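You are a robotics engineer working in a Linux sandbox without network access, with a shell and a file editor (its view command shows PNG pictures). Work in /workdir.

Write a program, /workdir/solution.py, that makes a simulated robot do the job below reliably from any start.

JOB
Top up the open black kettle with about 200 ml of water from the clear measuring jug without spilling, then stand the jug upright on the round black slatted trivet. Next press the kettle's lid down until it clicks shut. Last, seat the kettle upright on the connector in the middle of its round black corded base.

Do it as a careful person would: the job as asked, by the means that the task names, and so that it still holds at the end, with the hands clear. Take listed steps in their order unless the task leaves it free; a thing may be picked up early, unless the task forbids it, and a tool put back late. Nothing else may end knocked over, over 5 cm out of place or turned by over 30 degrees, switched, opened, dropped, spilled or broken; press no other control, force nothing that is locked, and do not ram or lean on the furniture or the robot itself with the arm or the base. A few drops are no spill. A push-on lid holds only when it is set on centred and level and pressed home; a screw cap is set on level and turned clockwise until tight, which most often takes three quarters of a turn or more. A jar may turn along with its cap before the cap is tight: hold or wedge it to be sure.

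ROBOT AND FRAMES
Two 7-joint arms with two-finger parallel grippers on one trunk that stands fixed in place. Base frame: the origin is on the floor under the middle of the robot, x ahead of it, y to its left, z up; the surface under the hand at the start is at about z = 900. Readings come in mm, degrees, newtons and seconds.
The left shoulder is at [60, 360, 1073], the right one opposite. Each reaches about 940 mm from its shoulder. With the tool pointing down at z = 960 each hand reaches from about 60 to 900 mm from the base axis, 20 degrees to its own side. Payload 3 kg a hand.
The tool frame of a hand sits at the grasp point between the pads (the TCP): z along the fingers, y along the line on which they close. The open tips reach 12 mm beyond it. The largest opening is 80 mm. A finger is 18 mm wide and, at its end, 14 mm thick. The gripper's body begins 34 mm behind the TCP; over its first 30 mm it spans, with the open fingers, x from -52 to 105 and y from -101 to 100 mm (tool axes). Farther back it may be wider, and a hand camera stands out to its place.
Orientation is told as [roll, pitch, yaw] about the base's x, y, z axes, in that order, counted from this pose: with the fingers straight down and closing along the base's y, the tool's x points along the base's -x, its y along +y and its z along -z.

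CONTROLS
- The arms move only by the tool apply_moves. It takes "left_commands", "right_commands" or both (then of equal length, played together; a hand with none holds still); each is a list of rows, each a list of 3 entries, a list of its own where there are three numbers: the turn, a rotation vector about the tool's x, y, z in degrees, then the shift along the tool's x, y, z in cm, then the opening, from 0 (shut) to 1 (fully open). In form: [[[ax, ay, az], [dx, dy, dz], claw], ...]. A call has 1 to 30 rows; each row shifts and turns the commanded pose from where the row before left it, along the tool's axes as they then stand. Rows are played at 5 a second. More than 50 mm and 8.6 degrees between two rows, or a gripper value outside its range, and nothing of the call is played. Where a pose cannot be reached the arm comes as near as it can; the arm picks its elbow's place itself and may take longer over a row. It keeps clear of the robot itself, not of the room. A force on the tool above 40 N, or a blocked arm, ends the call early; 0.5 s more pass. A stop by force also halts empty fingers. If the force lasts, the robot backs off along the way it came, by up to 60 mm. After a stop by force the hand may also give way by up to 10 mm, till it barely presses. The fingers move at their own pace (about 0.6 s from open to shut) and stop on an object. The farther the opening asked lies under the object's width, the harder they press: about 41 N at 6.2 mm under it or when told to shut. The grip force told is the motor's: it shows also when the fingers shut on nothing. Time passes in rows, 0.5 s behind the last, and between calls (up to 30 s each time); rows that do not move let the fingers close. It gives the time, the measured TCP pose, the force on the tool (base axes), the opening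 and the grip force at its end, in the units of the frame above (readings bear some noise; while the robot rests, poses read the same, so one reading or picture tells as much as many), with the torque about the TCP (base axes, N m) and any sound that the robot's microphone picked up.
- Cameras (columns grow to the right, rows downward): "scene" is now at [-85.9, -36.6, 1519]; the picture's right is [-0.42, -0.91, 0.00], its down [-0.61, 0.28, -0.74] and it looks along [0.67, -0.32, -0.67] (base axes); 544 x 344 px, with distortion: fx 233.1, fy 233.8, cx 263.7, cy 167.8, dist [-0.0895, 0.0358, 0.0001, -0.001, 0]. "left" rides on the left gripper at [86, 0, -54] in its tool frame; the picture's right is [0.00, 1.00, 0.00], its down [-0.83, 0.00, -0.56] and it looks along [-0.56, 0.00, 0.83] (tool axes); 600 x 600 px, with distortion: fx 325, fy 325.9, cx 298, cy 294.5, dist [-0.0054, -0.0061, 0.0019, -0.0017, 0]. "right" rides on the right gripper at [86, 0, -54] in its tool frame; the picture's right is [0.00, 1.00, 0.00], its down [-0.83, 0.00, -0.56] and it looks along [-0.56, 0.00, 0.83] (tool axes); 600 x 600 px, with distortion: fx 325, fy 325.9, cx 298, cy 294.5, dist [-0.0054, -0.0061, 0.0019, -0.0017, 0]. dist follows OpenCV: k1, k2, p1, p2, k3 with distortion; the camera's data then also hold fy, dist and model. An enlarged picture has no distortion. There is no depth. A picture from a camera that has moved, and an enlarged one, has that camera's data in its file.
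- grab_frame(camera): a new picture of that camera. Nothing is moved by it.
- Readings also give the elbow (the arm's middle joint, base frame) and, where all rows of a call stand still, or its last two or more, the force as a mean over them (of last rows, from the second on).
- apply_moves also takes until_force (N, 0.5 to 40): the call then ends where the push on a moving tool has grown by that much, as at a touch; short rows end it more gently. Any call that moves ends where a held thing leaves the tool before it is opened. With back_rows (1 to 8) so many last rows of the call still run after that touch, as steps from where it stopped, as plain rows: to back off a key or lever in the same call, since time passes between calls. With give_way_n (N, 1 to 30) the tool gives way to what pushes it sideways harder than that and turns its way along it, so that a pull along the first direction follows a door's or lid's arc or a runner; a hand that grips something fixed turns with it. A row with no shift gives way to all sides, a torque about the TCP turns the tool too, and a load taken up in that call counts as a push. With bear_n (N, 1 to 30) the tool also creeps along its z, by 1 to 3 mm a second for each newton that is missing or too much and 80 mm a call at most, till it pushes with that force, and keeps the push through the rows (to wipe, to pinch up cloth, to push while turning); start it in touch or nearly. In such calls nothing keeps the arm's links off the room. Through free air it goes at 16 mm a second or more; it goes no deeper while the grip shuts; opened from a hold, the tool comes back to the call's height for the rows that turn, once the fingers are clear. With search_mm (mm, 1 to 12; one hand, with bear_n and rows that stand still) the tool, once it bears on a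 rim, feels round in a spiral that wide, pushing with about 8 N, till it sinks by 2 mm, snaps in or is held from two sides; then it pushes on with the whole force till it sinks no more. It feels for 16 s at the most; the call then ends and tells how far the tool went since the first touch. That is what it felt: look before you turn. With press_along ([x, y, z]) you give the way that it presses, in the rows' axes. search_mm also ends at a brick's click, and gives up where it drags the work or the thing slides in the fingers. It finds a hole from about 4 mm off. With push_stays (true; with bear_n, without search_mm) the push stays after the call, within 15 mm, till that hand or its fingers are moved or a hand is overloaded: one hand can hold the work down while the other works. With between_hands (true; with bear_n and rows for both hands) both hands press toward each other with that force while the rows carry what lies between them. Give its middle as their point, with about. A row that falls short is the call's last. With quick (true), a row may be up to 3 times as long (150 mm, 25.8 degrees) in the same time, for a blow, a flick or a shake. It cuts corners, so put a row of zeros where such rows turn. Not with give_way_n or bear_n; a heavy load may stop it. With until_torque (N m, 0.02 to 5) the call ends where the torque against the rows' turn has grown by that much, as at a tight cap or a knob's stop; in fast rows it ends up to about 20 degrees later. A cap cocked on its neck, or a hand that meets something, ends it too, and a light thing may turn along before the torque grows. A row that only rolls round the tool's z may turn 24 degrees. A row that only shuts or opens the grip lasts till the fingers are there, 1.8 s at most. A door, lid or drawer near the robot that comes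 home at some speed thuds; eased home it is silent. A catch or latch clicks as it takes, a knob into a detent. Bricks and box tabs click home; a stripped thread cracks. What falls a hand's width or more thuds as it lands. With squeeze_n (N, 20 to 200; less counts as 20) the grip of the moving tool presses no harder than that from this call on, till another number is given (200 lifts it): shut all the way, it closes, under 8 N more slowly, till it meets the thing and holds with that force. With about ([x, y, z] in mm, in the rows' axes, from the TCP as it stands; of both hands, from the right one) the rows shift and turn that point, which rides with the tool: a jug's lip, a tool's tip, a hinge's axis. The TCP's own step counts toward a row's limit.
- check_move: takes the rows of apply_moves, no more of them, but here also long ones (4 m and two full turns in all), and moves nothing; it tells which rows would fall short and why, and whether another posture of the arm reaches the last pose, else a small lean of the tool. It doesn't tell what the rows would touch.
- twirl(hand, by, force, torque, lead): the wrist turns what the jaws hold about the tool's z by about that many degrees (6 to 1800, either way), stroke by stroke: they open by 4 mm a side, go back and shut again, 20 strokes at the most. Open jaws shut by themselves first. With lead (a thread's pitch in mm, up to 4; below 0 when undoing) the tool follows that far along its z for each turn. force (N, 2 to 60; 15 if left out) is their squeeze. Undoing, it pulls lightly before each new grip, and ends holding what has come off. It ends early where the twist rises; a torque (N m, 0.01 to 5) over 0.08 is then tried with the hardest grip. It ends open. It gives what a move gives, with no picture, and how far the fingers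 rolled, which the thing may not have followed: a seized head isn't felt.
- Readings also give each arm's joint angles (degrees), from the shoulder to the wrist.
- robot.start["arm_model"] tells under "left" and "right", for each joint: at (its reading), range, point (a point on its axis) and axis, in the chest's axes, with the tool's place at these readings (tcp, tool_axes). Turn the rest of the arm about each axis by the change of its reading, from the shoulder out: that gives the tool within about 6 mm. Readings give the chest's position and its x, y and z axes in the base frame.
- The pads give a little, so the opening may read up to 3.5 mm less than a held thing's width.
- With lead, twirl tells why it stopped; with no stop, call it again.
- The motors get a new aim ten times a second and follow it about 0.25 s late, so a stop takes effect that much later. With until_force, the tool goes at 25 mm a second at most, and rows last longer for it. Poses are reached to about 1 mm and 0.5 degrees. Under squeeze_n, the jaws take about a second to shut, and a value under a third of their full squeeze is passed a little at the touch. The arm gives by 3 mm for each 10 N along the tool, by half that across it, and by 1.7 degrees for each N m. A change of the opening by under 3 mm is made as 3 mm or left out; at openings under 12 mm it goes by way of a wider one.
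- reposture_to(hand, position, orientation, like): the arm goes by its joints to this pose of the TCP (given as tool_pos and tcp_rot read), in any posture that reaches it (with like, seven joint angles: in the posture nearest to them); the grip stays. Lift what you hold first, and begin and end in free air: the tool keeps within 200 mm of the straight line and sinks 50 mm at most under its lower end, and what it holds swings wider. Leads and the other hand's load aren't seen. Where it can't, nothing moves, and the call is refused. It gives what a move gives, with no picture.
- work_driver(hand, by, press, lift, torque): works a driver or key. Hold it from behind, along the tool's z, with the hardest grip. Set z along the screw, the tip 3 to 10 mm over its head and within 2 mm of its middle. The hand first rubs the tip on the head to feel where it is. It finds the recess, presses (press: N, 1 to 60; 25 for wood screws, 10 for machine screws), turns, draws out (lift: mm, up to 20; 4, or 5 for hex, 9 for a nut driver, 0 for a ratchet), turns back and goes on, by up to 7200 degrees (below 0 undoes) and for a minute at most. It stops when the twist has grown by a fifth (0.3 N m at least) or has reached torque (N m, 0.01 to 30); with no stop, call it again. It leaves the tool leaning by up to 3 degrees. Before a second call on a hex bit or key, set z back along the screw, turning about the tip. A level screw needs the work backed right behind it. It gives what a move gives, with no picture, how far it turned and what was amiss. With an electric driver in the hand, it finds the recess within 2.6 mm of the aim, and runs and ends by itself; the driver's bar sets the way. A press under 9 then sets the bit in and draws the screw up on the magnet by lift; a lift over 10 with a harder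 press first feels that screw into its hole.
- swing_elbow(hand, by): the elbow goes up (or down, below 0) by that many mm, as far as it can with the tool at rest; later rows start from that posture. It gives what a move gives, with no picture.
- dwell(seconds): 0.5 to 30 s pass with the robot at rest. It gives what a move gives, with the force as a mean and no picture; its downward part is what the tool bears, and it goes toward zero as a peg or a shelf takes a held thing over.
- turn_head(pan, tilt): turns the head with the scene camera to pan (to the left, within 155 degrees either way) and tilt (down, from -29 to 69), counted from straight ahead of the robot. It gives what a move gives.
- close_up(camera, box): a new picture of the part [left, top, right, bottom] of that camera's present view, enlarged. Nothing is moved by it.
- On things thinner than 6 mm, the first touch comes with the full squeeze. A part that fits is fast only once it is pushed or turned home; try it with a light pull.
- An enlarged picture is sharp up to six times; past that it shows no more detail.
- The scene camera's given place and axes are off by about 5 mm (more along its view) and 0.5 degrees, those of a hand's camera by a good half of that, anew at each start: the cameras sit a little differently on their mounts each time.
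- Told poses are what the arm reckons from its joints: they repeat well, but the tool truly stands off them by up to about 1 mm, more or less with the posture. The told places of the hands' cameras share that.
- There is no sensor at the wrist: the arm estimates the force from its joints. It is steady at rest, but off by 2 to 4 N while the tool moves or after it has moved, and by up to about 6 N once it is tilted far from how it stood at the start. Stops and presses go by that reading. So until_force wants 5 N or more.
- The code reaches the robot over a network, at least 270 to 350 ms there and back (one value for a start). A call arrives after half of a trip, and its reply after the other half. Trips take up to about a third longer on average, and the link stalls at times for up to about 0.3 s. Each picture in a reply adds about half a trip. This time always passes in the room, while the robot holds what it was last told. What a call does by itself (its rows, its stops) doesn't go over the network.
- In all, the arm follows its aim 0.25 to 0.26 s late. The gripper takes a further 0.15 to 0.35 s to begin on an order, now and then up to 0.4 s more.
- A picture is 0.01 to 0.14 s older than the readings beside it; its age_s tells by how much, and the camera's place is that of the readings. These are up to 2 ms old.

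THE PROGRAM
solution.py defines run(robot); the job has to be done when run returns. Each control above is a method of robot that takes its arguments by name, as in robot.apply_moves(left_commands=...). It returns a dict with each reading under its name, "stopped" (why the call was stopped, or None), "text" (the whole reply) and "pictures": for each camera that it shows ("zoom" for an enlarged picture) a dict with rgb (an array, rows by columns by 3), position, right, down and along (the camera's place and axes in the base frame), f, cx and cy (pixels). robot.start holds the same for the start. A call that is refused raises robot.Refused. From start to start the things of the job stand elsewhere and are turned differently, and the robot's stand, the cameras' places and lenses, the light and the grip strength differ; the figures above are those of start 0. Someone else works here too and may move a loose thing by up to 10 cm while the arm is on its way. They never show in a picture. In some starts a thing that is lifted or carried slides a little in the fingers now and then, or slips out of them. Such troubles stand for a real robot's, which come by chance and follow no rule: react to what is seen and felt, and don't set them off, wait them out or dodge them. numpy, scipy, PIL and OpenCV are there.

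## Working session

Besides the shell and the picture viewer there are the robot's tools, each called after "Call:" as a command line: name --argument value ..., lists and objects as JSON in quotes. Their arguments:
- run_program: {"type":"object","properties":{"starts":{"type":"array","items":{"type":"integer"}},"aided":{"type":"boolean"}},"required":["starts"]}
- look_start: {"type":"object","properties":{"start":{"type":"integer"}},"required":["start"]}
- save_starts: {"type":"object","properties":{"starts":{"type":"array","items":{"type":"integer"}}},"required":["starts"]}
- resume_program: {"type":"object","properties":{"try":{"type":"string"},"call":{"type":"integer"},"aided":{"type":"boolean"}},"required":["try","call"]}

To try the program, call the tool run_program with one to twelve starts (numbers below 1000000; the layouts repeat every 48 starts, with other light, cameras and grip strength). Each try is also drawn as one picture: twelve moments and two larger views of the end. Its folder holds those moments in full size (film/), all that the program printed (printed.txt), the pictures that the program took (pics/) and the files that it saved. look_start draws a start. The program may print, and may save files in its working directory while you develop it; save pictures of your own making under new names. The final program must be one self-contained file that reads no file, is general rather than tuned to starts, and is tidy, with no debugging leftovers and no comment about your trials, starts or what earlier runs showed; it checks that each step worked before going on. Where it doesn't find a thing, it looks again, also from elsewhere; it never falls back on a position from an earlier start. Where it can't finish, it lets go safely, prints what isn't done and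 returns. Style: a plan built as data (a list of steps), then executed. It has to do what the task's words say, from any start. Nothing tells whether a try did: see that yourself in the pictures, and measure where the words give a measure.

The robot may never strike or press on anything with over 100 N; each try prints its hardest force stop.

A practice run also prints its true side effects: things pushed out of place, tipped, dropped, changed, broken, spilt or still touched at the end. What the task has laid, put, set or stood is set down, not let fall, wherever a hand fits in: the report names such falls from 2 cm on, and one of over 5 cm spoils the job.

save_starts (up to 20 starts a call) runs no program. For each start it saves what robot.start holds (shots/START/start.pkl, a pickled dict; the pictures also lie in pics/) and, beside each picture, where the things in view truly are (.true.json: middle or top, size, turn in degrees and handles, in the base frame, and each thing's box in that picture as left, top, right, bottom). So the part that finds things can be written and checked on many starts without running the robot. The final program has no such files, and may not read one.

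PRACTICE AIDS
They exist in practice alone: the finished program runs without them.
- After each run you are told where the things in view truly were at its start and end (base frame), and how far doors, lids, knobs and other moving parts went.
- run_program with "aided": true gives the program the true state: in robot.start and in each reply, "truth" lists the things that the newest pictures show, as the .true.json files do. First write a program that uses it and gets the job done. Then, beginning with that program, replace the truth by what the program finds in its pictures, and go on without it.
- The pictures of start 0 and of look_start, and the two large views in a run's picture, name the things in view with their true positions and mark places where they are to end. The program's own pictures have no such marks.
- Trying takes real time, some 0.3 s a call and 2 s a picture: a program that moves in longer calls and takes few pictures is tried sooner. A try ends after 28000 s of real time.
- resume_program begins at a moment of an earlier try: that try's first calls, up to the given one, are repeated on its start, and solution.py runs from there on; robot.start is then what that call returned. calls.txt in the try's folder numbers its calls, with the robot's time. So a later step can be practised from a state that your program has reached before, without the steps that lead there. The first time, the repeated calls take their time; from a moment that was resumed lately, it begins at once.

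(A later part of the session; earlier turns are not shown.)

Call:
run_program --starts '[198,202,203,204,206,209,216,225,226,229]'

```text
start 198: the program ran to its end; ended at 360 s after 145 calls; force stops 0; side effects: none; picture: runs/047_start198/film.png
truly, at the start (base frame, mm): measuring jug middle [284.0, -273.0, 972.0], turned 106.0 degrees; kettle middle [286.0, 219.0, 998.0], turned 122.0 degrees; trivet top [550.0, -141.0, 918.0], turned -77.0 degrees; kettle lid middle [274.0, 237.0, 1156.0], turned to 82.0 degrees (shut 0.0, open 82.0); kettle base top [684.0, 274.0, 917.0], turned 5.0 degrees; tap spout middle [612.0, 640.0, 1172.0], turned to 0.0 degrees (shut 0.0, open 60.0); duck piece middle [664.0, -405.0, 924.0], turned -90.0 degrees; duck piece middle [634.0, -443.0, 924.0], turned -90.0 degrees; duck piece middle [695.0, -395.0, 925.0], turned -90.0 degrees; duck piece middle [656.0, -441.0, 920.0], turned -90.0 degrees; duck piece middle [671.0, -432.0, 920.0], turned -90.0 degrees; hob power key middle [474.0, -390.0, 905.0], slid to -0.0 (shut 0.0, open 2.0); duck piece middle [651.0, -504.0, 919.0], turned -90.0 degrees; minus key middle [474.0, -435.0, 905.0], slid to -0.0 (shut 0.0, open 2.0); duck piece middle [689.0, -475.0, 919.0], turned -90.0 degrees; duck piece middle [630.0, -533.0, 921.0], turned -90.0 degrees
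truly, at the end (base frame, mm): measuring jug middle [543.0, -127.0, 990.0], turned 111.0 degrees; kettle middle [656.0, 262.0, 1014.0], turned -164.0 degrees; kettle lid middle [683.0, 269.0, 1115.0], turned to -0.0 degrees (shut 0.0, open 82.0); tap spout middle [612.0, 640.0, 1172.0], turned to 0.0 degrees (shut 0.0, open 60.0); slotted turner middle [333.0, -570.0, 916.0], turned 0.0 degrees; whisk middle [290.0, -650.0, 926.0], turned 0.0 degrees; right zone key middle [474.0, -650.0, 905.0], slid to -0.0 (shut 0.0, open 2.0); left zone key middle [474.0, -540.0, 905.0], slid to -0.0 (shut 0.0, open 2.0); plus key middle [474.0, -475.0, 905.0], slid to -0.0 (shut 0.0, open 2.0)
truly, parts that move: kettle lid turns from 0 (shut) to 82 (open) degrees: 82 at the start, -0 to 82 on the way, -0 at the end; tap spout turns from 0 (shut) to 60 (open) degrees: 0 at the start, 0 to 0 on the way, 0 at the end; hob power key slides from 0 (shut) to 2 (open) mm: -0 at the start, -0 to -0 on the way, -0 at the end; minus key slides from 0 (shut) to 2 (open) mm: -0 at the start, -0 to -0 on the way, -0 at the end; plus key slides from 0 (shut) to 2 (open) mm: -0 at the start, -0 to -0 on the way, -0 at the end; top drawer unit drawer slides from 0 (shut) to 635 (open) mm: 0 at the start, 0 to 0 on the way, 0 at the end; left zone key slides from 0 (shut) to 2 (open) mm: -0 at the start, -0 to -0 on the way, -0 at the end; second drawer unit drawer slides from 0 (shut) to 635 (open) mm: 0 at the start, 0 to 0 on the way, 0 at the end
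Poured about 203 ml.
Done.

start 202: the program ran to its end; ended at 424 s after 162 calls; force stops 0; side effects: none; picture: runs/047_start202/film.png
truly, at the start (base frame, mm): measuring jug middle [370.0, -204.0, 972.0], turned 70.0 degrees; kettle middle [447.0, 61.0, 998.0], turned -41.0 degrees; trivet top [630.0, -208.0, 918.0], turned 111.0 degrees; kettle lid middle [464.0, 48.0, 1156.0], turned to 81.8 degrees (shut 0.0, open 82.0); kettle base top [931.0, 264.0, 917.0], turned -25.0 degrees
truly, at the end (base frame, mm): measuring jug middle [615.0, -201.0, 990.0], turned 149.0 degrees; kettle middle [908.0, 247.0, 1014.0], turned -141.0 degrees; kettle lid middle [930.0, 264.0, 1115.0], turned to -0.0 degrees (shut 0.0, open 82.0); tap spout middle [712.0, 590.0, 1172.0], turned to 0.0 degrees (shut 0.0, open 60.0); slotted turner middle [433.0, -620.0, 916.0], turned 0.0 degrees; whisk middle [390.0, -700.0, 926.0], turned 0.0 degrees; left zone key middle [574.0, -590.0, 905.0], slid to -0.0 (shut 0.0, open 2.0)
truly, parts that move: kettle lid turns from 0 (shut) to 82 (open) degrees: 81.8 at the start, -0 to 82 on the way, -0 at the end; kettle switch turns from 0 (shut) to 14 (open) degrees: 0 at the start, 0 to 0 on the way, 0 at the end; tap spout turns from 0 (shut) to 60 (open) degrees: 0 at the start, 0 to 0 on the way, 0 at the end; top drawer unit drawer slides from 0 (shut) to 635 (open) mm: 0 at the start, 0 to 0 on the way, 0 at the end; left zone key slides from 0 (shut) to 2 (open) mm: -0 at the start, -0 to -0 on the way, -0 at the end; minus key slides from 0 (shut) to 2 (open) mm: -0 at the start, -0 to -0 on the way, -0 at the end; hob power key slides from 0 (shut) to 2 (open) mm: -0 at the start, -0 to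 -0 on the way, -0 at the end; plus key slides from 0 (shut) to 2 (open) mm: -0 at the start, -0 to -0 on the way, -0 at the end
Poured about 197 ml.
Done.

start 203: the program ran to its end; ended at 422 s after 177 calls; force stops 0; side effects: none; picture: runs/047_start203/film.png
truly, at the start (base frame, mm): measuring jug middle [316.0, -422.0, 972.0], turned 45.0 degrees; kettle middle [464.0, 122.0, 998.0], turned -67.0 degrees; trivet top [740.0, -243.0, 918.0], turned 74.0 degrees; kettle lid middle [473.0, 102.0, 1156.0], turned to 81.8 degrees (shut 0.0, open 82.0); kettle base top [826.0, 226.0, 917.0], turned 47.0 degrees; tap spout middle [662.0, 590.0, 1172.0], turned to 0.0 degrees (shut 0.0, open 60.0)
truly, at the end (base frame, mm): measuring jug middle [733.0, -237.0, 990.0], turned 114.0 degrees; kettle middle [821.0, 195.0, 1014.0], turned -101.0 degrees; kettle lid middle [827.0, 222.0, 1115.0], turned to -0.0 degrees (shut 0.0, open 82.0); tap spout middle [662.0, 590.0, 1172.0], turned to 0.0 degrees (shut 0.0, open 60.0); slotted turner middle [383.0, -620.0, 916.0], turned 0.0 degrees; whisk middle [340.0, -700.0, 926.0], turned 0.0 degrees; left zone key middle [524.0, -590.0, 905.0], slid to -0.0 (shut 0.0, open 2.0); right zone key middle [524.0, -700.0, 905.0], slid to -0.0 (shut 0.0, open 2.0); plus key middle [524.0, -525.0, 905.0], slid to -0.0 (shut 0.0, open 2.0); minus key middle [524.0, -485.0, 905.0], slid to -0.0 (shut 0.0, open 2.0)
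truly, parts that move: kettle lid turns from 0 (shut) to 82 (open) degrees: 81.8 at the start, -0 to 81.8 on the way, -0 at the end; tap spout turns from 0 (shut) to 60 (open) degrees: 0 at the start, 0 to 0 on the way, 0 at the end; hob power key slides from 0 (shut) to 2 (open) mm: -0 at the start, -0 to -0 on the way, -0 at the end; minus key slides from 0 (shut) to 2 (open) mm: -0 at the start, -0 to -0 on the way, -0 at the end; plus key slides from 0 (shut) to 2 (open) mm: -0 at the start, -0 to -0 on the way, -0 at the end; kettle switch turns from 0 (shut) to 14 (open) degrees: 0 at the start, 0 to 0 on the way, 0 at the end; left zone key slides from 0 (shut) to 2 (open) mm: -0 at the start, -0 to -0 on the way, -0 at the end; top drawer unit drawer slides from 0 (shut) to 635 (open) mm: 0 at the start, 0 to 0 on the way, 0 at the end
Trouble while trying to find the jug, the kettle, the trivet and the base: not found: base.
Trouble while trying to find the jug, the kettle, the trivet and the base: not found: base.
Trouble while trying to find the jug, the kettle, the trivet and the base: not found: base.
Trouble while trying to find the jug, the kettle, the trivet and the base: not found: base.
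Poured about 203 ml.
Done.

start 204: the program ran to its end; ended at 400 s after 151 calls; force stops 0; side effects: none; picture: runs/047_start204/film.png
truly, at the start (base frame, mm): measuring jug middle [311.0, -355.0, 972.0], turned 157.0 degrees; kettle middle [284.0, 119.0, 998.0], turned 137.0 degrees; trivet top [591.0, -224.0, 918.0], turned -3.0 degrees; kettle lid middle [268.0, 133.0, 1156.0], turned to 81.8 degrees (shut 0.0, open 82.0); kettle base top [857.0, 291.0, 917.0], turned -108.0 degrees
truly, at the end (base frame, mm): measuring jug middle [585.0, -214.0, 990.0], turned 122.0 degrees; kettle middle [829.0, 280.0, 1014.0], turned -159.0 degrees; kettle lid middle [856.0, 290.0, 1115.0], turned to -0.0 degrees (shut 0.0, open 82.0); tap spout middle [612.0, 590.0, 1172.0], turned to 0.0 degrees (shut 0.0, open 60.0); slotted turner middle [333.0, -620.0, 916.0], turned 0.0 degrees; whisk middle [290.0, -700.0, 926.0], turned 0.0 degrees; left zone key middle [474.0, -590.0, 905.0], slid to -0.0 (shut 0.0, open 2.0); right zone key middle [474.0, -700.0, 905.0], slid to -0.0 (shut 0.0, open 2.0); plus key middle [474.0, -525.0, 905.0], slid to -0.0 (shut 0.0, open 2.0); minus key middle [474.0, -485.0, 905.0], slid to -0.0 (shut 0.0, open 2.0); hob power key middle [474.0, -440.0, 905.0], slid to -0.0 (shut 0.0, open 2.0)
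truly, parts that move: kettle lid turns from 0 (shut) to 82 (open) degrees: 81.8 at the start, -0 to 81.8 on the way, -0 at the end; hob power key slides from 0 (shut) to 2 (open) mm: -0 at the start, -0 to -0 on the way, -0 at the end; minus key slides from 0 (shut) to 2 (open) mm: -0 at the start, -0 to -0 on the way, -0 at the end; plus key slides from 0 (shut) to 2 (open) mm: -0 at the start, -0 to -0 on the way, -0 at the end; left zone key slides from 0 (shut) to 2 (open) mm: -0 at the start, -0 to -0 on the way, -0 at the end; top drawer unit drawer slides from 0 (shut) to 635 (open) mm: 0 at the start, 0 to 0 on the way, 0 at the end; kettle switch turns from 0 (shut) to 14 (open) degrees: 0 at the start, 0 to 0 on the way, 0 at the end; tap spout turns from 0 (shut) to 60 (open) degrees: 0 at the start, 0 to 0 on the way, 0 at the end
Poured about 204 ml.
Done.

start 206: the program ran to its end; ended at 299 s after 113 calls; force stops 0; side effects: none; picture: runs/047_start206/film.png
truly, at the start (base frame, mm): measuring jug middle [398.0, -424.0, 972.0], turned -142.0 degrees; kettle middle [408.0, -64.0, 998.0], turned 81.0 degrees; trivet top [732.0, -296.0, 918.0], turned -179.0 degrees; kettle lid middle [411.0, -42.0, 1156.0], turned to 81.8 degrees (shut 0.0, open 82.0); kettle base top [793.0, 154.0, 917.0], turned -60.0 degrees
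truly, at the end (base frame, mm): measuring jug middle [724.0, -287.0, 990.0], turned 125.0 degrees; kettle middle [762.0, 143.0, 1014.0], turned -158.0 degrees; kettle lid middle [789.0, 153.0, 1115.0], turned to -0.0 degrees (shut 0.0, open 82.0); tap spout middle [712.0, 540.0, 1172.0], turned to 0.0 degrees (shut 0.0, open 60.0); slotted turner middle [433.0, -670.0, 916.0], turned 0.0 degrees; whisk middle [390.0, -750.0, 926.0], turned 0.0 degrees; left zone key middle [574.0, -640.0, 905.0], slid to -0.0 (shut 0.0, open 2.0); plus key middle [574.0, -575.0, 905.0], slid to -0.0 (shut 0.0, open 2.0)
truly, parts that move: kettle lid turns from 0 (shut) to 82 (open) degrees: 81.8 at the start, -0 to 81.8 on the way, -0 at the end; minus key slides from 0 (shut) to 2 (open) mm: -0 at the start, -0 to -0 on the way, -0 at the end; hob power key slides from 0 (shut) to 2 (open) mm: -0 at the start, -0 to -0 on the way, -0 at the end; plus key slides from 0 (shut) to 2 (open) mm: -0 at the start, -0 to -0 on the way, -0 at the end; left zone key slides from 0 (shut) to 2 (open) mm: -0 at the start, -0 to -0 on the way, -0 at the end; right zone key slides from 0 (shut) to 2 (open) mm: -0 at the start, -0 to -0 on the way, -0 at the end; kettle switch turns from 0 (shut) to 14 (open) degrees: 0 at the start, 0 to 0 on the way, 0 at the end; tap lever turns from 0 (shut) to 40 (open) degrees: 0 at the start, 0 to 0 on the way, 0 at the end
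Poured about 201 ml.
Done.

start 209: the program ran to its end; ended at 282 s after 105 calls; force stops 0; side effects: none; picture: runs/047_start209/film.png
truly, at the start (base frame, mm): measuring jug middle [398.0, -232.0, 972.0], turned -120.0 degrees; kettle middle [341.0, 59.0, 998.0], turned 137.0 degrees; trivet top [626.0, 5.0, 918.0], turned -163.0 degrees; kettle lid middle [325.0, 74.0, 1156.0], turned to 81.8 degrees (shut 0.0, open 82.0); kettle base top [868.0, 410.0, 923.0], turned 139.0 degrees
truly, at the end (base frame, mm): measuring jug middle [639.0, -4.0, 990.0], turned -32.0 degrees; kettle middle [843.0, 394.0, 1019.0], turned -143.0 degrees; kettle lid middle [863.0, 414.0, 1120.0], turned to -0.0 degrees (shut 0.0, open 82.0); tap spout middle [662.0, 640.0, 1172.0], turned to 0.0 degrees (shut 0.0, open 60.0); whisk middle [340.0, -650.0, 926.0], turned 0.0 degrees; slotted turner middle [383.0, -570.0, 916.0], turned 0.0 degrees; right zone key middle [524.0, -650.0, 905.0], slid to -0.0 (shut 0.0, open 2.0); left zone key middle [524.0, -540.0, 905.0], slid to -0.0 (shut 0.0, open 2.0); plus key middle [524.0, -475.0, 905.0], slid to -0.0 (shut 0.0, open 2.0)
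truly, parts that move: kettle lid turns from 0 (shut) to 82 (open) degrees: 81.8 at the start, -0 to 81.8 on the way, -0 at the end; hob power key slides from 0 (shut) to 2 (open) mm: -0 at the start, -0 to -0 on the way, -0 at the end; minus key slides from 0 (shut) to 2 (open) mm: -0 at the start, -0 to -0 on the way, -0 at the end; plus key slides from 0 (shut) to 2 (open) mm: -0 at the start, -0 to -0 on the way, -0 at the end; left zone key slides from 0 (shut) to 2 (open) mm: -0 at the start, -0 to -0 on the way, -0 at the end; right zone key slides from 0 (shut) to 2 (open) mm: -0 at the start, -0 to -0 on the way, -0 at the end; top drawer unit drawer slides from 0 (shut) to 635 (open) mm: 0 at the start, 0 to 0 on the way, 0 at the end; kettle switch turns from 0 (shut) to 14 (open) degrees: 0 at the start, 0 to 0 on the way, 0 at the end
Poured about 197 ml.
Done.

start 216: the program ran to its end; ended at 374 s after 160 calls; force stops 0; side effects: none; picture: runs/047_start216/film.png
truly, at the start (base frame, mm): measuring jug middle [418.0, -305.0, 972.0], turned 8.0 degrees; kettle middle [465.0, 27.0, 998.0], turned 173.0 degrees; trivet top [672.0, -192.0, 918.0], turned -6.0 degrees; kettle lid middle [443.0, 29.0, 1156.0], turned to 81.8 degrees (shut 0.0, open 82.0); kettle base top [958.0, 292.0, 917.0], turned -126.0 degrees; kettle switch middle [452.0, 126.0, 922.0], turned to 0.0 degrees (shut 0.0, open 14.0)
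truly, at the end (base frame, mm): measuring jug middle [693.0, -139.0, 990.0], turned -112.0 degrees; kettle middle [465.0, 27.0, 998.0], turned 173.0 degrees; trivet top [672.0, -192.0, 918.0], turned -6.0 degrees; kettle lid middle [443.0, 29.0, 1156.0], turned to 81.8 degrees (shut 0.0, open 82.0); kettle base top [958.0, 292.0, 917.0], turned -126.0 degrees; tap spout middle [712.0, 590.0, 1172.0], turned to 0.0 degrees (shut 0.0, open 60.0); slotted turner middle [433.0, -620.0, 916.0], turned 0.0 degrees; whisk middle [390.0, -700.0, 926.0], turned 0.0 degrees; left zone key middle [574.0, -590.0, 905.0], slid to -0.0 (shut 0.0, open 2.0)
truly, parts that move: kettle lid turns from 0 (shut) to 82 (open) degrees: 81.8 at the start, 81.8 to 81.8 on the way, 81.8 at the end; kettle switch turns from 0 (shut) to 14 (open) degrees: 0 at the start, 0 to 0 on the way, 0 at the end; tap spout turns from 0 (shut) to 60 (open) degrees: 0 at the start, 0 to 0 on the way, 0 at the end; hob power key slides from 0 (shut) to 2 (open) mm: -0 at the start, -0 to -0 on the way, -0 at the end; minus key slides from 0 (shut) to 2 (open) mm: -0 at the start, -0 to -0 on the way, -0 at the end; plus key slides from 0 (shut) to 2 (open) mm: -0 at the start, -0 to -0 on the way, -0 at the end; left zone key slides from 0 (shut) to 2 (open) mm: -0 at the start, -0 to -0 on the way, -0 at the end; top drawer unit drawer slides from 0 (shut) to 635 (open) mm: 0 at the start, 0 to 0 on the way, 0 at the end
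Poured about 196 ml.
Trouble while trying to stand the jug on the trivet: the jug is not where it was.
Trouble while trying to stand the jug on the trivet: the jug is not where it was.
Trouble while trying to stand the jug on the trivet: the jug is not where it was.
Trouble while trying to stand the jug on the trivet: the jug is not where it was.
Trouble while trying to stand the jug on the trivet: the jug is not where it was.
Not done: stand the jug on the trivet; press the kettle's lid shut; seat the kettle on its base.

start 225: the program ran to its end; ended at 515 s after 192 calls; force stops 0; side effects: none; picture: runs/047_start225/film.png
truly, at the start (base frame, mm): measuring jug middle [247.0, -100.0, 972.0], turned 61.0 degrees; kettle middle [267.0, 204.0, 998.0], turned -60.0 degrees; trivet top [494.0, -131.0, 918.0], turned -91.0 degrees; kettle lid middle [253.0, 229.0, 1099.0], turned to -0.0 degrees (shut 0.0, open 82.0); kettle base top [846.0, 293.0, 917.0], turned 46.0 degrees; tap spout middle [612.0, 640.0, 1172.0], turned to 0.0 degrees (shut 0.0, open 60.0)
truly, at the end (base frame, mm): measuring jug middle [501.0, -141.0, 990.0], turned -52.0 degrees; kettle middle [823.0, 281.0, 1014.0], turned -154.0 degrees; kettle lid middle [848.0, 292.0, 1115.0], turned to -0.0 degrees (shut 0.0, open 82.0); tap spout middle [612.0, 640.0, 1172.0], turned to 0.0 degrees (shut 0.0, open 60.0); slotted turner middle [333.0, -570.0, 916.0], turned 0.0 degrees; whisk middle [290.0, -650.0, 926.0], turned 0.0 degrees; right zone key middle [474.0, -650.0, 905.0], slid to -0.0 (shut 0.0, open 2.0); left zone key middle [474.0, -540.0, 905.0], slid to -0.0 (shut 0.0, open 2.0); plus key middle [474.0, -475.0, 905.0], slid to -0.0 (shut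 0.0, open 2.0)
truly, parts that move: kettle lid turns from 0 (shut) to 82 (open) degrees: -0 at the start, -0 to 82 on the way, -0 at the end; tap spout turns from 0 (shut) to 60 (open) degrees: 0 at the start, 0 to 0 on the way, 0 at the end; kettle switch turns from 0 (shut) to 14 (open) degrees: 0 at the start, 0 to 0 on the way, -0 at the end; top drawer unit drawer slides from 0 (shut) to 635 (open) mm: 0 at the start, 0 to 0 on the way, 0 at the end; tap lever turns from 0 (shut) to 40 (open) degrees: 0 at the start, 0 to 0 on the way, 0 at the end; hob power key slides from 0 (shut) to 2 (open) mm: -0 at the start, -0 to -0 on the way, -0 at the end; minus key slides from 0 (shut) to 2 (open) mm: -0 at the start, -0 to -0 on the way, -0 at the end; plus key slides from 0 (shut) to 2 (open) mm: -0 at the start, -0 to -0 on the way, -0 at the end
Poured about 197 ml.
Done.

start 226: the program ran to its end; ended at 425 s after 157 calls; force stops 0; side effects: none; picture: runs/047_start226/film.png
truly, at the start (base frame, mm): measuring jug middle [324.0, -388.0, 972.0], turned 136.0 degrees; kettle middle [303.0, -79.0, 998.0], turned -120.0 degrees; trivet top [656.0, -262.0, 918.0], turned 0.0 degrees; kettle lid middle [293.0, -98.0, 1156.0], turned to 81.8 degrees (shut 0.0, open 82.0); kettle base top [719.0, 286.0, 920.0], turned -124.0 degrees
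truly, at the end (base frame, mm): measuring jug middle [653.0, -251.0, 990.0], turned 105.0 degrees; kettle middle [691.0, 268.0, 1016.0], turned -151.0 degrees; kettle lid middle [713.0, 278.0, 1117.0], turned to -0.0 degrees (shut 0.0, open 82.0); tap spout middle [612.0, 590.0, 1172.0], turned to 0.0 degrees (shut 0.0, open 60.0); slotted turner middle [333.0, -620.0, 916.0], turned 0.0 degrees; whisk middle [290.0, -700.0, 926.0], turned 0.0 degrees; left zone key middle [474.0, -590.0, 905.0], slid to -0.0 (shut 0.0, open 2.0); right zone key middle [474.0, -700.0, 905.0], slid to -0.0 (shut 0.0, open 2.0); plus key middle [474.0, -525.0, 905.0], slid to -0.0 (shut 0.0, open 2.0); minus key middle [474.0, -485.0, 905.0], slid to -0.0 (shut 0.0, open 2.0); hob power key middle [474.0, -440.0, 905.0], slid to -0.0 (shut 0.0, open 2.0)
truly, parts that move: kettle lid turns from 0 (shut) to 82 (open) degrees: 81.8 at the start, -0 to 81.8 on the way, -0 at the end; hob power key slides from 0 (shut) to 2 (open) mm: -0 at the start, -0 to -0 on the way, -0 at the end; minus key slides from 0 (shut) to 2 (open) mm: -0 at the start, -0 to -0 on the way, -0 at the end; kettle switch turns from 0 (shut) to 14 (open) degrees: 0 at the start, 0 to 0 on the way, 0 at the end; plus key slides from 0 (shut) to 2 (open) mm: -0 at the start, -0 to -0 on the way, -0 at the end; top drawer unit drawer slides from 0 (shut) to 635 (open) mm: 0 at the start, 0 to 0 on the way, 0 at the end; left zone key slides from 0 (shut) to 2 (open) mm: -0 at the start, -0 to -0 on the way, -0 at the end; second drawer unit drawer slides from 0 (shut) to 635 (open) mm: 0 at the start, 0 to 0 on the way, 0 at the end
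Poured about 196 ml.
Done.

start 229: the program ran to its end; ended at 367 s after 140 calls; force stops 0; side effects: none; picture: runs/047_start229/film.png
truly, at the start (base frame, mm): measuring jug middle [516.0, -327.0, 972.0], turned -88.0 degrees; kettle middle [571.0, 211.0, 998.0], turned 171.0 degrees; trivet top [723.0, -70.0, 918.0], turned -2.0 degrees; kettle lid middle [550.0, 214.0, 1156.0], turned to 81.8 degrees (shut 0.0, open 82.0); kettle base top [1056.0, 441.0, 917.0], turned -111.0 degrees
truly, at the end (base frame, mm): measuring jug middle [714.0, -87.0, 990.0], turned -123.0 degrees; kettle middle [1033.0, 427.0, 1014.0], turned -152.0 degrees; kettle lid middle [1058.0, 440.0, 1115.0], turned to -0.0 degrees (shut 0.0, open 82.0); whisk middle [490.0, -550.0, 926.0], turned 0.0 degrees; slotted turner middle [533.0, -470.0, 916.0], turned 0.0 degrees
truly, parts that move: kettle lid turns from 0 (shut) to 82 (open) degrees: 81.8 at the start, -0 to 82 on the way, -0 at the end; kettle switch turns from 0 (shut) to 14 (open) degrees: 0 at the start, 0 to 0 on the way, 0 at the end; tap spout turns from 0 (shut) to 60 (open) degrees: 0 at the start, 0 to 0 on the way, 0 at the end; top drawer unit drawer slides from 0 (shut) to 635 (open) mm: 0 at the start, 0 to 0 on the way, 0 at the end; hob power key slides from 0 (shut) to 2 (open) mm: -0 at the start, -0 to -0 on the way, -0 at the end; minus key slides from 0 (shut) to 2 (open) mm: -0 at the start, -0 to -0 on the way, -0 at the end; plus key slides from 0 (shut) to 2 (open) mm: -0 at the start, -0 to -0 on the way, -0 at the end; left zone key slides from 0 (shut) to 2 (open) mm: -0 at the start, -0 to -0 on the way, -0 at the end
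Poured about 205 ml.
Done.
```

```bash
cd /workdir; cat lg.sh sm.sh; ./sm.sh 047; ./lg.sh 047_start216
```

```text
#!/bin/sh
grep -v '^     #' /workdir/runs/$1*/log.txt | cut -c1-${2:-170}
#!/bin/sh
# short log
for f in /workdir/runs/$1*/log.txt; do echo "## $f"; grep -E 'REFEREE|water|TROUBLE|slid|seated|lowered|hooked|let go|took|  ! (apply|refused)|^end|stays.*False' $f | grep -v -E 'heard: click|as much as was asked|let go  F' | cut -c1-${2:-150}; done
## /workdir/runs/047_start198/log.txt
  water 281 0.40 in 170..600
  took jug 21.8 23.9 F [0.0, 0.6, -5.4]
  water 73 0.34 in 0..311
  let go [ 549.4 -141.   919.   111.4   -0.5] F [-0.6, 1.2, 7.0] call 51
  took kettle 23.8 24.3 F [0.0, -0.1, -6.9]
  let go [400.   50.8 901.6 101.9   0. ] F [-2.4, 3.6, -0.9] call 94
  slid ('kettle', 'right', [95.0, 0.0, 179.0], [0.0, 0.0, -1.0], 'ease 0.5 cost 0.3', [400.0, 50.0, 960.0, 102.0, 0.0]) to [400.   50.  900.  101.7   
  took kettle 25.1 24.1 F [0.7, 0.4, -10.0]
  let go [ 685.2  273.6  918.  -160.5   -0.8] F [-1.1, 2.7, -3.3] call 132
  seated [ 3.8 -3.7  0.6] lean 0.5 kettle [ 686.7  269.7  918.  -164.4   -0.4] base [682.9 273.4 900.9] true None None
end t 359.8
## /workdir/runs/047_start202/log.txt
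  took kettle 24.9 30.8 F [0.0, 2.1, -13.9]
  let go [418.7  79.7 900.9  39.4  -0.1] F [0.2, -0.8, -11.4] call 23
  slid ('kettle', 'left', [81.0, 0.0, 179.0], [-0.6, -0.8, -0.0], 'ease 10.9 cost 14.2', [416.0, 141.0, 900.0, 40.0, 0.0]) to [421.1  81.1 900.   39.7
  water 261 0.34 in 170..600
  took jug 22.0 31.3 F [-0.8, -1.0, -6.8]
  water 54 0.41 in 0..291
  let go [ 628.  -208.9  916.6  149.    -0.6] F [0.7, -1.3, 0.3] call 73
  took kettle 23.8 31.4 F [0.1, -3.2, -8.9]
  let go [398.3  50.5 901.3  99.2   0.1] F [-1.8, 1.9, -2.8] call 114
  slid ('kettle', 'right', [95.0, 0.0, 179.0], [0.0, 0.0, -1.0], 'ease 20.0 cost 0.4', [400.0, 50.0, 960.0, 100.0, 0.0]) to [400.   50.  900.  100.3  
  took kettle 24.6 30.9 F [0.1, 0.5, -15.0]
  let go [ 930.8  268.6  916.9 -140.4   -0.6] F [-2.7, 0.7, -7.7] call 150
  seated [1.6 2.5 2.2] lean 0.6 kettle [ 932.5  268.8  919.6 -140.7   -0.6] base [931.  266.4 901. ] true None None
end t 423.8
## /workdir/runs/047_start203/log.txt
TROUBLE not found: base call 11
  water 275 0.36 in 170..600
  took jug 21.8 43.2 F [-0.9, -0.1, -4.2]
  water 56 0.24 in 0..305
  let go [ 738.  -247.8  920.2  113.9   -0.5] F [-2.3, 0.8, 6.7] call 107
  took kettle 24.5 43.0 F [-1.9, 1.9, -11.1]
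  let go [ 828.7  228.7  917.4 -102.2   -1.1] F [-2.0, -1.9, -5.3] call 165
  seated [ 6.5  3.  -0.6] lean 1.0 kettle [ 832.3  229.6  916.3 -101.2   -0.5] base [825.8 226.6 900.4] true None None
end t 421.4
## /workdir/runs/047_start204/log.txt
  took jug 22.0 40.7 F [-1.1, -1.4, -2.3]
  let go [ 379.4 -279.   900.9  -22.1   -0.3] F [0.5, 0.9, -0.9] call 16
  slid ('jug', 'right', [82.0, 0.0, 132.0], [0.3, 0.0, -1.0], 'ease 3.8 cost 1.2', [366.0, -274.0, 958.0, -22.0, 0.0]) to [ 380.  -280.   900.   -22.4
  water 260 0.36 in 170..600
  took jug 22.0 39.8 F [-0.7, -0.2, -4.0]
  water 47 0.41 in 0..290
  let go [ 592.6 -225.1  919.7  121.    -0.7] F [-1.0, -2.3, 8.2] call 63
  took kettle 23.8 40.3 F [2.0, -1.6, -7.9]
  let go [403.3  47.6 901.8 116.4  -0.5] F [-0.5, 2.3, -3.9] call 106
  slid ('kettle', 'left', [95.0, 0.0, 179.0], [0.0, 0.0, -1.0], 'ease 12.5 cost 0.3', [400.0, 50.0, 960.0, 117.0, 0.0]) to [400.   50.  900.  116.7   
  took kettle 24.8 40.0 F [3.9, 2.6, -11.4]
  let go [ 860.   292.1  916.  -159.    -0.5] F [-1.9, -3.7, -8.7] call 139
  seated [-0.1  1.4  1.4] lean 0.5 kettle [ 860.1  293.5  917.7 -159.3    0.4] base [860.2 292.1 899.9] true None None
end t 400.0
## /workdir/runs/047_start206/log.txt
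  water 248 0.40 in 170..600
  took jug 21.8 28.4 F [-1.4, -0.6, -3.5]
  water 43 0.40 in 0..278
  let go [ 731.8 -298.8  919.7  125.4   -0.6] F [-2.2, 0.6, 3.4] call 52
  took kettle 24.8 28.3 F [1.3, -2.7, -11.7]
  let go [ 793.9  152.9  915.6 -158.6   -0.5] F [-0.7, -1.7, -6.2] call 100
  seated [-0.6 -0.5  2. ] lean 0.4 kettle [ 793.8  153.7  918.6 -157.2   -0.4] base [794.3 154.2 900.1] true None None
end t 299.0
## /workdir/runs/047_start209/log.txt
  water 240 0.40 in 170..600
  took jug 21.8 42.4 F [0.8, 0.2, -2.6]
  water 43 0.26 in 0..270
  let go [625.3   4.6 919.5 -32.3  -0.8] F [2.4, 0.7, 9.0] call 49
  took kettle 24.4 42.3 F [-1.9, 1.8, -16.1]
  let go [ 869.2  409.   924.5 -140.8   -0.9] F [-1.1, -0.7, -6.0] call 92
  seated [2.7 1.4 2.8] lean 2.6 kettle [ 870.5  408.9  925.5 -142.4   -0.4] base [867.8 407.4 906.2] true None None
end t 282.2
## /workdir/runs/047_start216/log.txt
  water 263 0.35 in 170..600
  took jug 21.8 34.5 F [1.4, 1.2, -4.5]
  water 60 0.31 in 0..293
  let go [ 672.2 -192.9  919.6  -80.7   -0.5] F [0.1, 1.9, 7.6] call 49
TROUBLE the jug is not where it was call 53
  took jug 21.8 35.0 F [0.3, 1.5, -4.9]
  let go [ 672.  -190.8  919.6  -77.4   -0.8] F [-0.8, 1.4, 5.9] call 81
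TROUBLE the jug is not where it was call 85
  took jug 21.8 35.0 F [0.0, 2.2, -2.9]
  let go [ 672.  -192.1  915.5 -110.4   -0.1] F [0.1, 2.2, -1.8] call 114
TROUBLE the jug is not where it was call 118
TROUBLE the jug is not where it was call 136
TROUBLE the jug is not where it was call 154
end t 373.5
## /workdir/runs/047_start225/log.txt
   ! refused reposture_to posture_to was refused: it found no way there; nothing moved right [-28.1 -38.4  11.9 108.8  45.2 130.9  13.9] -> [-19.2 -73
  took kettle 24.8 43.2 F [-0.3, 0.4, -13.0]
  let go [458.9  53.3 900.1  60.5  -0.1] F [3.5, -1.2, -7.4] call 51
  slid ('kettle', 'left', [81.0, 0.0, 179.0], [-0.6, -0.8, -0.0], 'ease 2.5 cost 10.8', [434.0, 104.0, 900.0, 61.0, 0.0]) to [460.   50.  900.   60.8 
  water 273 0.36 in 170..600
  took jug 21.9 42.9 F [-1.0, 0.0, -4.2]
  water 76 0.37 in 0..303
  let go [ 492.6 -130.4  920.3  -51.9   -0.5] F [-0.2, 0.0, 9.9] call 101
  took kettle 24.0 42.8 F [-1.9, -1.0, -8.6]
  let go [399.1 119.4 903.4  98.   -0.2] F [-0.3, 3.5, -0.5] call 140
  slid ('kettle', 'right', [95.0, 0.0, 179.0], [0.0, 0.0, -1.0], 'ease 17.7 cost 2.8', [400.0, 120.0, 960.0, 98.0, 0.0]) to [400. 120. 900.  98.   0.]
  took kettle 24.7 43.1 F [1.9, -1.4, -14.9]
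  let go [ 851.3  293.7  918.5 -153.8   -0.8] F [2.4, -1.3, -6.1] call 179
  seated [ 5.  -1.2  0.3] lean 0.3 kettle [ 849.8  292.4  918.9 -154.4   -0. ] base [844.8 293.6 902. ] true None None
end t 514.7
## /workdir/runs/047_start226/log.txt
  took jug 22.0 35.1 F [0.8, -0.4, -4.1]
  let go [ 379.9 -279.7  901.3   16.9   -0.1] F [2.6, 0.2, 0.0] call 17
  slid ('jug', 'right', [82.0, 0.0, 132.0], [0.3, 0.0, -1.0], 'ease 5.2 cost 0.9', [365.0, -284.0, 958.0, 16.0, 0.0]) to [ 380.  -280.   900.    15.6 
  water 275 0.33 in 170..600
  took jug 22.0 34.9 F [-0.5, 1.8, -4.5]
  water 78 0.35 in 0..305
  let go [ 657.  -261.9  919.8  104.9   -0.3] F [0.5, -0.4, 5.6] call 67
  took kettle 23.9 35.0 F [3.1, 1.7, -10.2]
  let go [399.9  49.2 901.2  99.8  -0.1] F [0.5, -1.9, -7.0] call 106
  slid ('kettle', 'right', [95.0, 0.0, 179.0], [0.0, 0.0, -1.0], 'ease 16.3 cost 1.5', [400.0, 50.0, 960.0, 100.0, 0.0]) to [400.   50.  900.   99.5  
  took kettle 24.8 35.1 F [0.1, 0.2, -11.1]
  let go [ 720.7  288.4  920.4 -152.4   -0.4] F [-2.7, -1.2, -4.5] call 144
  seated [ 5.9 -0.1  0.3] lean 2.3 kettle [ 722.4  286.6  920.7 -150.6   -2.3] base [716.5 286.6 903.9] true None None
end t 424.9
## /workdir/runs/047_start229/log.txt
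  took kettle 24.0 26.2 F [1.2, -2.0, -5.5]
  let go [552.9  50.5 901.2 110.3  -0. ] F [2.1, 2.6, -0.9] call 22
  slid ('kettle', 'left', [115.0, 0.0, 168.0], [-0.7, 0.0, -0.7], 'ease 10.9 cost 2.3', [538.0, 90.0, 942.0, 110.0, 0.0]) to [552.2  50.  900.  109.6 
  water 254 0.34 in 170..600
  took jug 21.8 26.0 F [-1.5, -1.3, -5.7]
  water 49 0.41 in 0..284
  let go [ 722.5  -73.3  918.6 -123.3   -0.6] F [0.4, -1.4, 2.9] call 72
  took kettle 25.0 25.9 F [3.8, 0.6, -14.6]
  let go [1062.8  441.9  915.8 -153.9   -0.7] F [0.5, -3.1, -6.3] call 128
  seated [ 3.9 -0.5  1.8] lean 0.4 kettle [1059.6  441.   917.3 -152.6   -0.4] base [1055.7  441.5  899. ] true None None
end t 367.0
== find the jug, the kettle, the trivet and the base t 0.0 call 0
  search hob [ 550.4 -399.6   -0. ] 0.76 187 | [ 583.6 -399.4   -0. ] 0.52 184 err 
  search open kettle [496.7  23.6 173.5] 0.90 346 | [496.7  23.6 173.5] 0.90 346 err 
  search jug [ 404.4 -308.     7.4] 0.86 88 | [ 576.8 -220.9  -36.4] 0.37 110 err 
  search trivet [ 672.  -193.1    0. ] 0.96 114 | [949.2 292.    0. ] 0.81 73 err 
  search base [ 676.2 -192.8  894.9    6.1] 0.99 115 | [965.1 295.1 896.4   1.1] 0.93 75 err 
  search base [ 675.3 -194.9  895.8    5.7] 0.86 118 | [963.3 292.7 897.7   1.8] 0.92 72 err 
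  lid open 1.00 41
== have the kettle's lid open t 26.0 call 8
== pour 200 ml from the jug into the kettle t 26.0 call 8
  arranged ['jug', 'kettle'] 1.7s ('jug', 'right', [77.0, 0.0, 129.0], [-0.6, 0.0, -0.8], 'ease 10.8 cost 2.4', [675.0, -243.0, 952.0, -87.0, 0.0])
  search jug [ 403.9 -307.9    5.6] 0.81 190 | [ 320.7 -342.8 -140.9] 0.36 75 err 
  confirmed jug [ 403.9 -307.9  900.     4.9   -0. ] true None
  water 263 0.35 in 170..600
  took jug 21.8 34.5 F [1.4, 1.2, -4.5]
  in_hand jug [ 405.7 -306.8  938.9    4.4    0.5] roll 0.1 0.90 moved [ 0.3 -0.  -0.6  0.  -0.6  0. ] true None
  watch left kettle [ 584.  194. 1194.] 14.0s
   still open kettle 0.77 395 by 0.9
  stays kettle True [496.7  23.6 173.5] true None
  advanced [ 541.1 -142.8 1102.9  -81.2   20. ] [-94. -62.  58.  97.  70. 122.  61.] w 21.8
   still open kettle 0.79 396 by 0.8
  stays kettle True [496.7  23.6 173.5] true None
  in_hand jug [ 542.4 -151.1 1102.5  -81.2   23.2] roll 0.1 0.87 moved [ 0.6 -0.   0.4 -0.  -3.8  0. ] true None
  in_hand jug [ 544.3 -151.6 1102.4  -81.7   43.4] roll 0.3 0.89 moved [ 1.2 -0.  -1.1 -0.  -3.3  0. ] true None
  in_hand jug [ 543.5 -151.7 1106.   -80.8   49.8] roll -0.3 0.89 moved [ 0.9 -0.  -0.8 -0.  -3.3  0. ] true None
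  in_hand jug [ 545.1 -154.5 1151.6  -80.9   74.7] roll -0.0 0.76 moved [ 0.8  0.   0.3 -0.  -4.   0. ] true None
  in_hand jug [ 543.4 -153.1 1157.3  -80.8   76.2] roll -0.2 0.75 moved [ 0.9 -0.   0.2 -0.  -3.9  0. ] true None
  advanced [ 402.3 -308.1  939.9  -60.7   -0.1] [-100.  -45.   69.  129.   50.  115.   10.] w 21.8
  in_hand jug [ 401.8 -306.9  940.5  -60.7   -0.5] roll -0.2 0.92 moved [ 0.5 -0.   0.  -0.  -3.5  0. ] true None
  water 60 0.31 in 0..293
== stand the jug on the trivet t 120.8 call 40
  watch left trivet [ 690.   30. 1035.] 11.9s
   still trivet 0.95 113 by 1.3
  stays trivet True [ 672.  -193.1    0. ] true None
  advanced [ 671.7 -193.   958.6  -80.8   -0.4] [-126.  -48.   98.   92.   78.  109.   52.] w 21.8
   still trivet 0.83 113 by 1.2
  stays trivet True [ 672.  -193.1    0. ] true None
  in_hand jug [ 672.  -194.5  958.4  -80.8    0.3] roll -0.2 0.81 moved [ 0.3 -0.   0.8 -0.  -4.2  0. ] true None
  in_hand jug [ 672.1 -194.1  944.1  -80.7    0.4] roll -0.1 0.83 moved [ 0.5  0.   1.1 -0.  -4.5  0. ] true None
  let go [ 672.2 -192.9  919.6  -80.7   -0.5] F [0.1, 1.9, 7.6] call 49
  search jug [ 674.1 -194.9  -84.4] 0.50 274 | [630.9 -79.1  -5. ] 0.41 158 err 
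TROUBLE the jug is not where it was call 53
   ! posture off [-109.6  -57.2   54.8   88.    46.9  135.2  -19.9] [ 13.8  15.3   5.4   2.7 -10.9 -10.9  12.1]
  search open kettle [496.9  23.8 173.5] 0.90 350 | [496.9  23.7 173.4] 0.90 349 err 
  search jug [ 673.4 -192.   -84.4] 0.62 64 | [ 561.1 -220.2  160. ] 0.47 109 err 
  search trivet [ 672.5 -192.4    0. ] 0.94 106 | [ 682.9 -129.9   -0. ] 0.38 97 err 
  search base [957.7 292.9 896.    4.3] 0.91 91 | [965.3 294.5 896.    0.9] 0.89 91 err 
== stand the jug on the trivet t 163.3 call 62
  arranged ['jug'] 1.7s ('jug', 'right', [77.0, 0.0, 129.0], [-0.6, 0.0, -0.8], 'ease 20.0 cost 0.1', [678.0, -226.0, 967.0, -81.0, 0.0])
  search jug [ 673.3 -193.3  -82.8] 0.79 193 | [ 694.7 -304.   -44.3] 0.22 136 err 
  confirmed jug [ 673.3 -193.2  919.6  -77.3    0. ] true None
  took jug 21.8 35.0 F [0.3, 1.5, -4.9]
  in_hand jug [ 673.  -192.1  959.4  -77.    -0.2] roll -0.1 0.92 moved [-1.2  0.  -0.6 -0.   0.3 -0. ] true None
  watch left trivet [ 691.   31. 1036.] 14.5s
   still trivet 0.81 113 by 1.5
  stays trivet True [ 672.4 -192.4    0. ] true None
  advanced [ 672.  -191.6  958.7  -77.1   -0.2] [-130.  -41.  108.   89.   67.  102.   52.] w 21.8
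   still trivet 0.83 113 by 1.6
  stays trivet True [ 672.4 -192.4    0. ] true None
  in_hand jug [ 672.1 -192.3  958.2  -77.1    0.2] roll -0.0 0.89 moved [-1.3  0.  -0.6 -0.  -0.1 -0. ] true None
  in_hand jug [ 672.8 -193.6  943.1  -77.1    0.4] roll -0.0 0.93 moved [-1.1 -0.  -0.2 -0.  -0.3  0. ] true None
  let go [ 672.  -190.8  919.6  -77.4   -0.8] F [-0.8, 1.4, 5.9] call 81
  search jug [ 673.3 -191.3  -50.7] 0.62 260 | [ 750.6 -102.5   16.6] 0.37 121 err 
TROUBLE the jug is not where it was call 85
  search open kettle [496.8  23.5 173.4] 0.91 347 | [496.9  23.4 173.4] 0.91 347 err 
  search jug [ 673.8 -190.   -80.5] 0.68 63 | [ 561.2 -218.7  107.7] 0.41 110 err 
  search trivet [ 672.6 -192.4    0. ] 0.94 108 | [ 681.6 -130.3   -0. ] 0.41 98 err 
  search base [958.9 289.3 895.2   5. ] 0.92 89 | [963.4 293.6 896.7   0.7] 0.91 90 err 
== stand the jug on the trivet t 219.8 call 91
  arranged ['jug'] 2.0s ('jug', 'right', [82.0, 0.0, 132.0], [0.3, 0.0, -1.0], 'ease 20.0 cost 0.1', [666.0, -178.0, 976.0, -65.0, 0.0])
  search jug [ 674.2 -192.6  -76.5] 0.67 69 | [731.9 -90.4  93.1] 0.93 14 err 
  confirmed jug [ 674.3 -192.6  919.6  -70.6    0. ] true None
  took jug 21.8 35.0 F [0.0, 2.2, -2.9]
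  in_hand jug [ 693.8 -246.1  937.9  -70.3   22.9] roll 0.0 0.33 moved [  0.2  -0.   -0.2  -0.  -23.   -0. ] true None
  watch left trivet [ 711.   24. 1042.] 11.9s
   still trivet 0.87 121 by 1.7
  stays trivet True [ 672.6 -192.3    0. ] true None
  advanced [ 672.5 -193.3  957.2 -110.3    0.3] [118. -74. -73. 106. -67.  94. -21.] w 21.8
   still trivet 0.74 121 by 1.6
  stays trivet True [ 672.6 -192.3    0. ] true None
  in_hand jug [ 639.5 -282.8  935.2 -110.5   36.9] roll 0.2 0.16 moved [  0.4   0.    0.2   0.  -59.6  -0. ] true None
  in_hand jug [ 673.1 -191.   945.3 -110.4   -0.5] roll -0.1 0.52 moved [ -0.2  -0.    0.3  -0.  -22.5  -0. ] true None
  let go [ 672.  -192.1  915.5 -110.4   -0.1] F [0.1, 2.2, -1.8] call 114
  search jug [ 701.3 -122.   -64.7] 0.45 209 | [ 652.6 -243.7  -30.4] 0.29 228 err 
TROUBLE the jug is not where it was call 118
  search open kettle [497.   23.6 173.5] 0.90 345 | [497.   23.5 173.5] 0.90 345 err 
  search jug [ 700.9 -127.2 -112. ] 0.93 14 | [ 575.5 -100.3   84.1] 0.38 92 err 
  search jug [ 612.5 -180.4 -156.5] 0.37 82 | [ 579.3 -103.2  136.5] 0.33 91 err 
  search trivet [ 673.2 -192.     0. ] 0.92 106 | [ 681.  -130.4   -0. ] 0.40 100 err 
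  search base [958.  292.  895.2   4.8] 0.91 91 | [965.8 294.5 895.5   0.9] 0.88 91 err 
  search jug [ 701.2 -127.6 -108.5] 0.85 84 | [ 592.7 -172.    -3.7] 0.53 57 err 
== stand the jug on the trivet t 302.1 call 128
  arranged ['jug'] 1.8s ('jug', 'right', [77.0, 0.0, 129.0], [-0.6, 0.0, -0.8], 'ease 20.0 cost 0.2', [662.0, -225.0, 967.0, -108.0, 0.0])
  search jug [ 700.7 -125.1  -28.1] 0.40 191 | [813.4 -88.7 -15. ] 0.49 68 err 
TROUBLE the jug is not where it was call 136
  search open kettle [496.7  23.7 173.4] 0.92 344 | [496.7  23.6 173.4] 0.91 346 err 
  search jug [ 605.5 -163.   -15.6] 0.35 80 | [ 699.7 -127.  -112.1] 1.00 10 err 
  search jug [ 585.6 -122.2  -34.6] 0.37 91 | [ 616.7 -169.8   35.9] 0.36 81 err 
  search trivet [ 673.1 -191.9    0. ] 0.93 106 | [ 728.  -157.7    0. ] 0.47 87 err 
  search base [955.7 292.3 896.2   5.4] 0.91 91 | [965.  294.2 896.5   0.9] 0.89 91 err 
  search jug [ 701.4 -127.8 -108.6] 0.88 84 | [ 592.3 -173.   -11.7] 0.53 57 err 
== stand the jug on the trivet t 344.3 call 147
  arranged ['jug'] 2.9s ('jug', 'right', [77.0, 0.0, 129.0], [-0.6, 0.0, -0.8], 'ease 20.0 cost 0.2', [662.0, -224.0, 967.0, -109.0, 0.0])
  search jug [ 700.8 -124.9  -35.2] 0.40 195 | [818.1 -91.4  -7.8] 0.40 68 err 
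TROUBLE the jug is not where it was call 154
== take the hands clear t 359.2 call 154
end t 373.5
```

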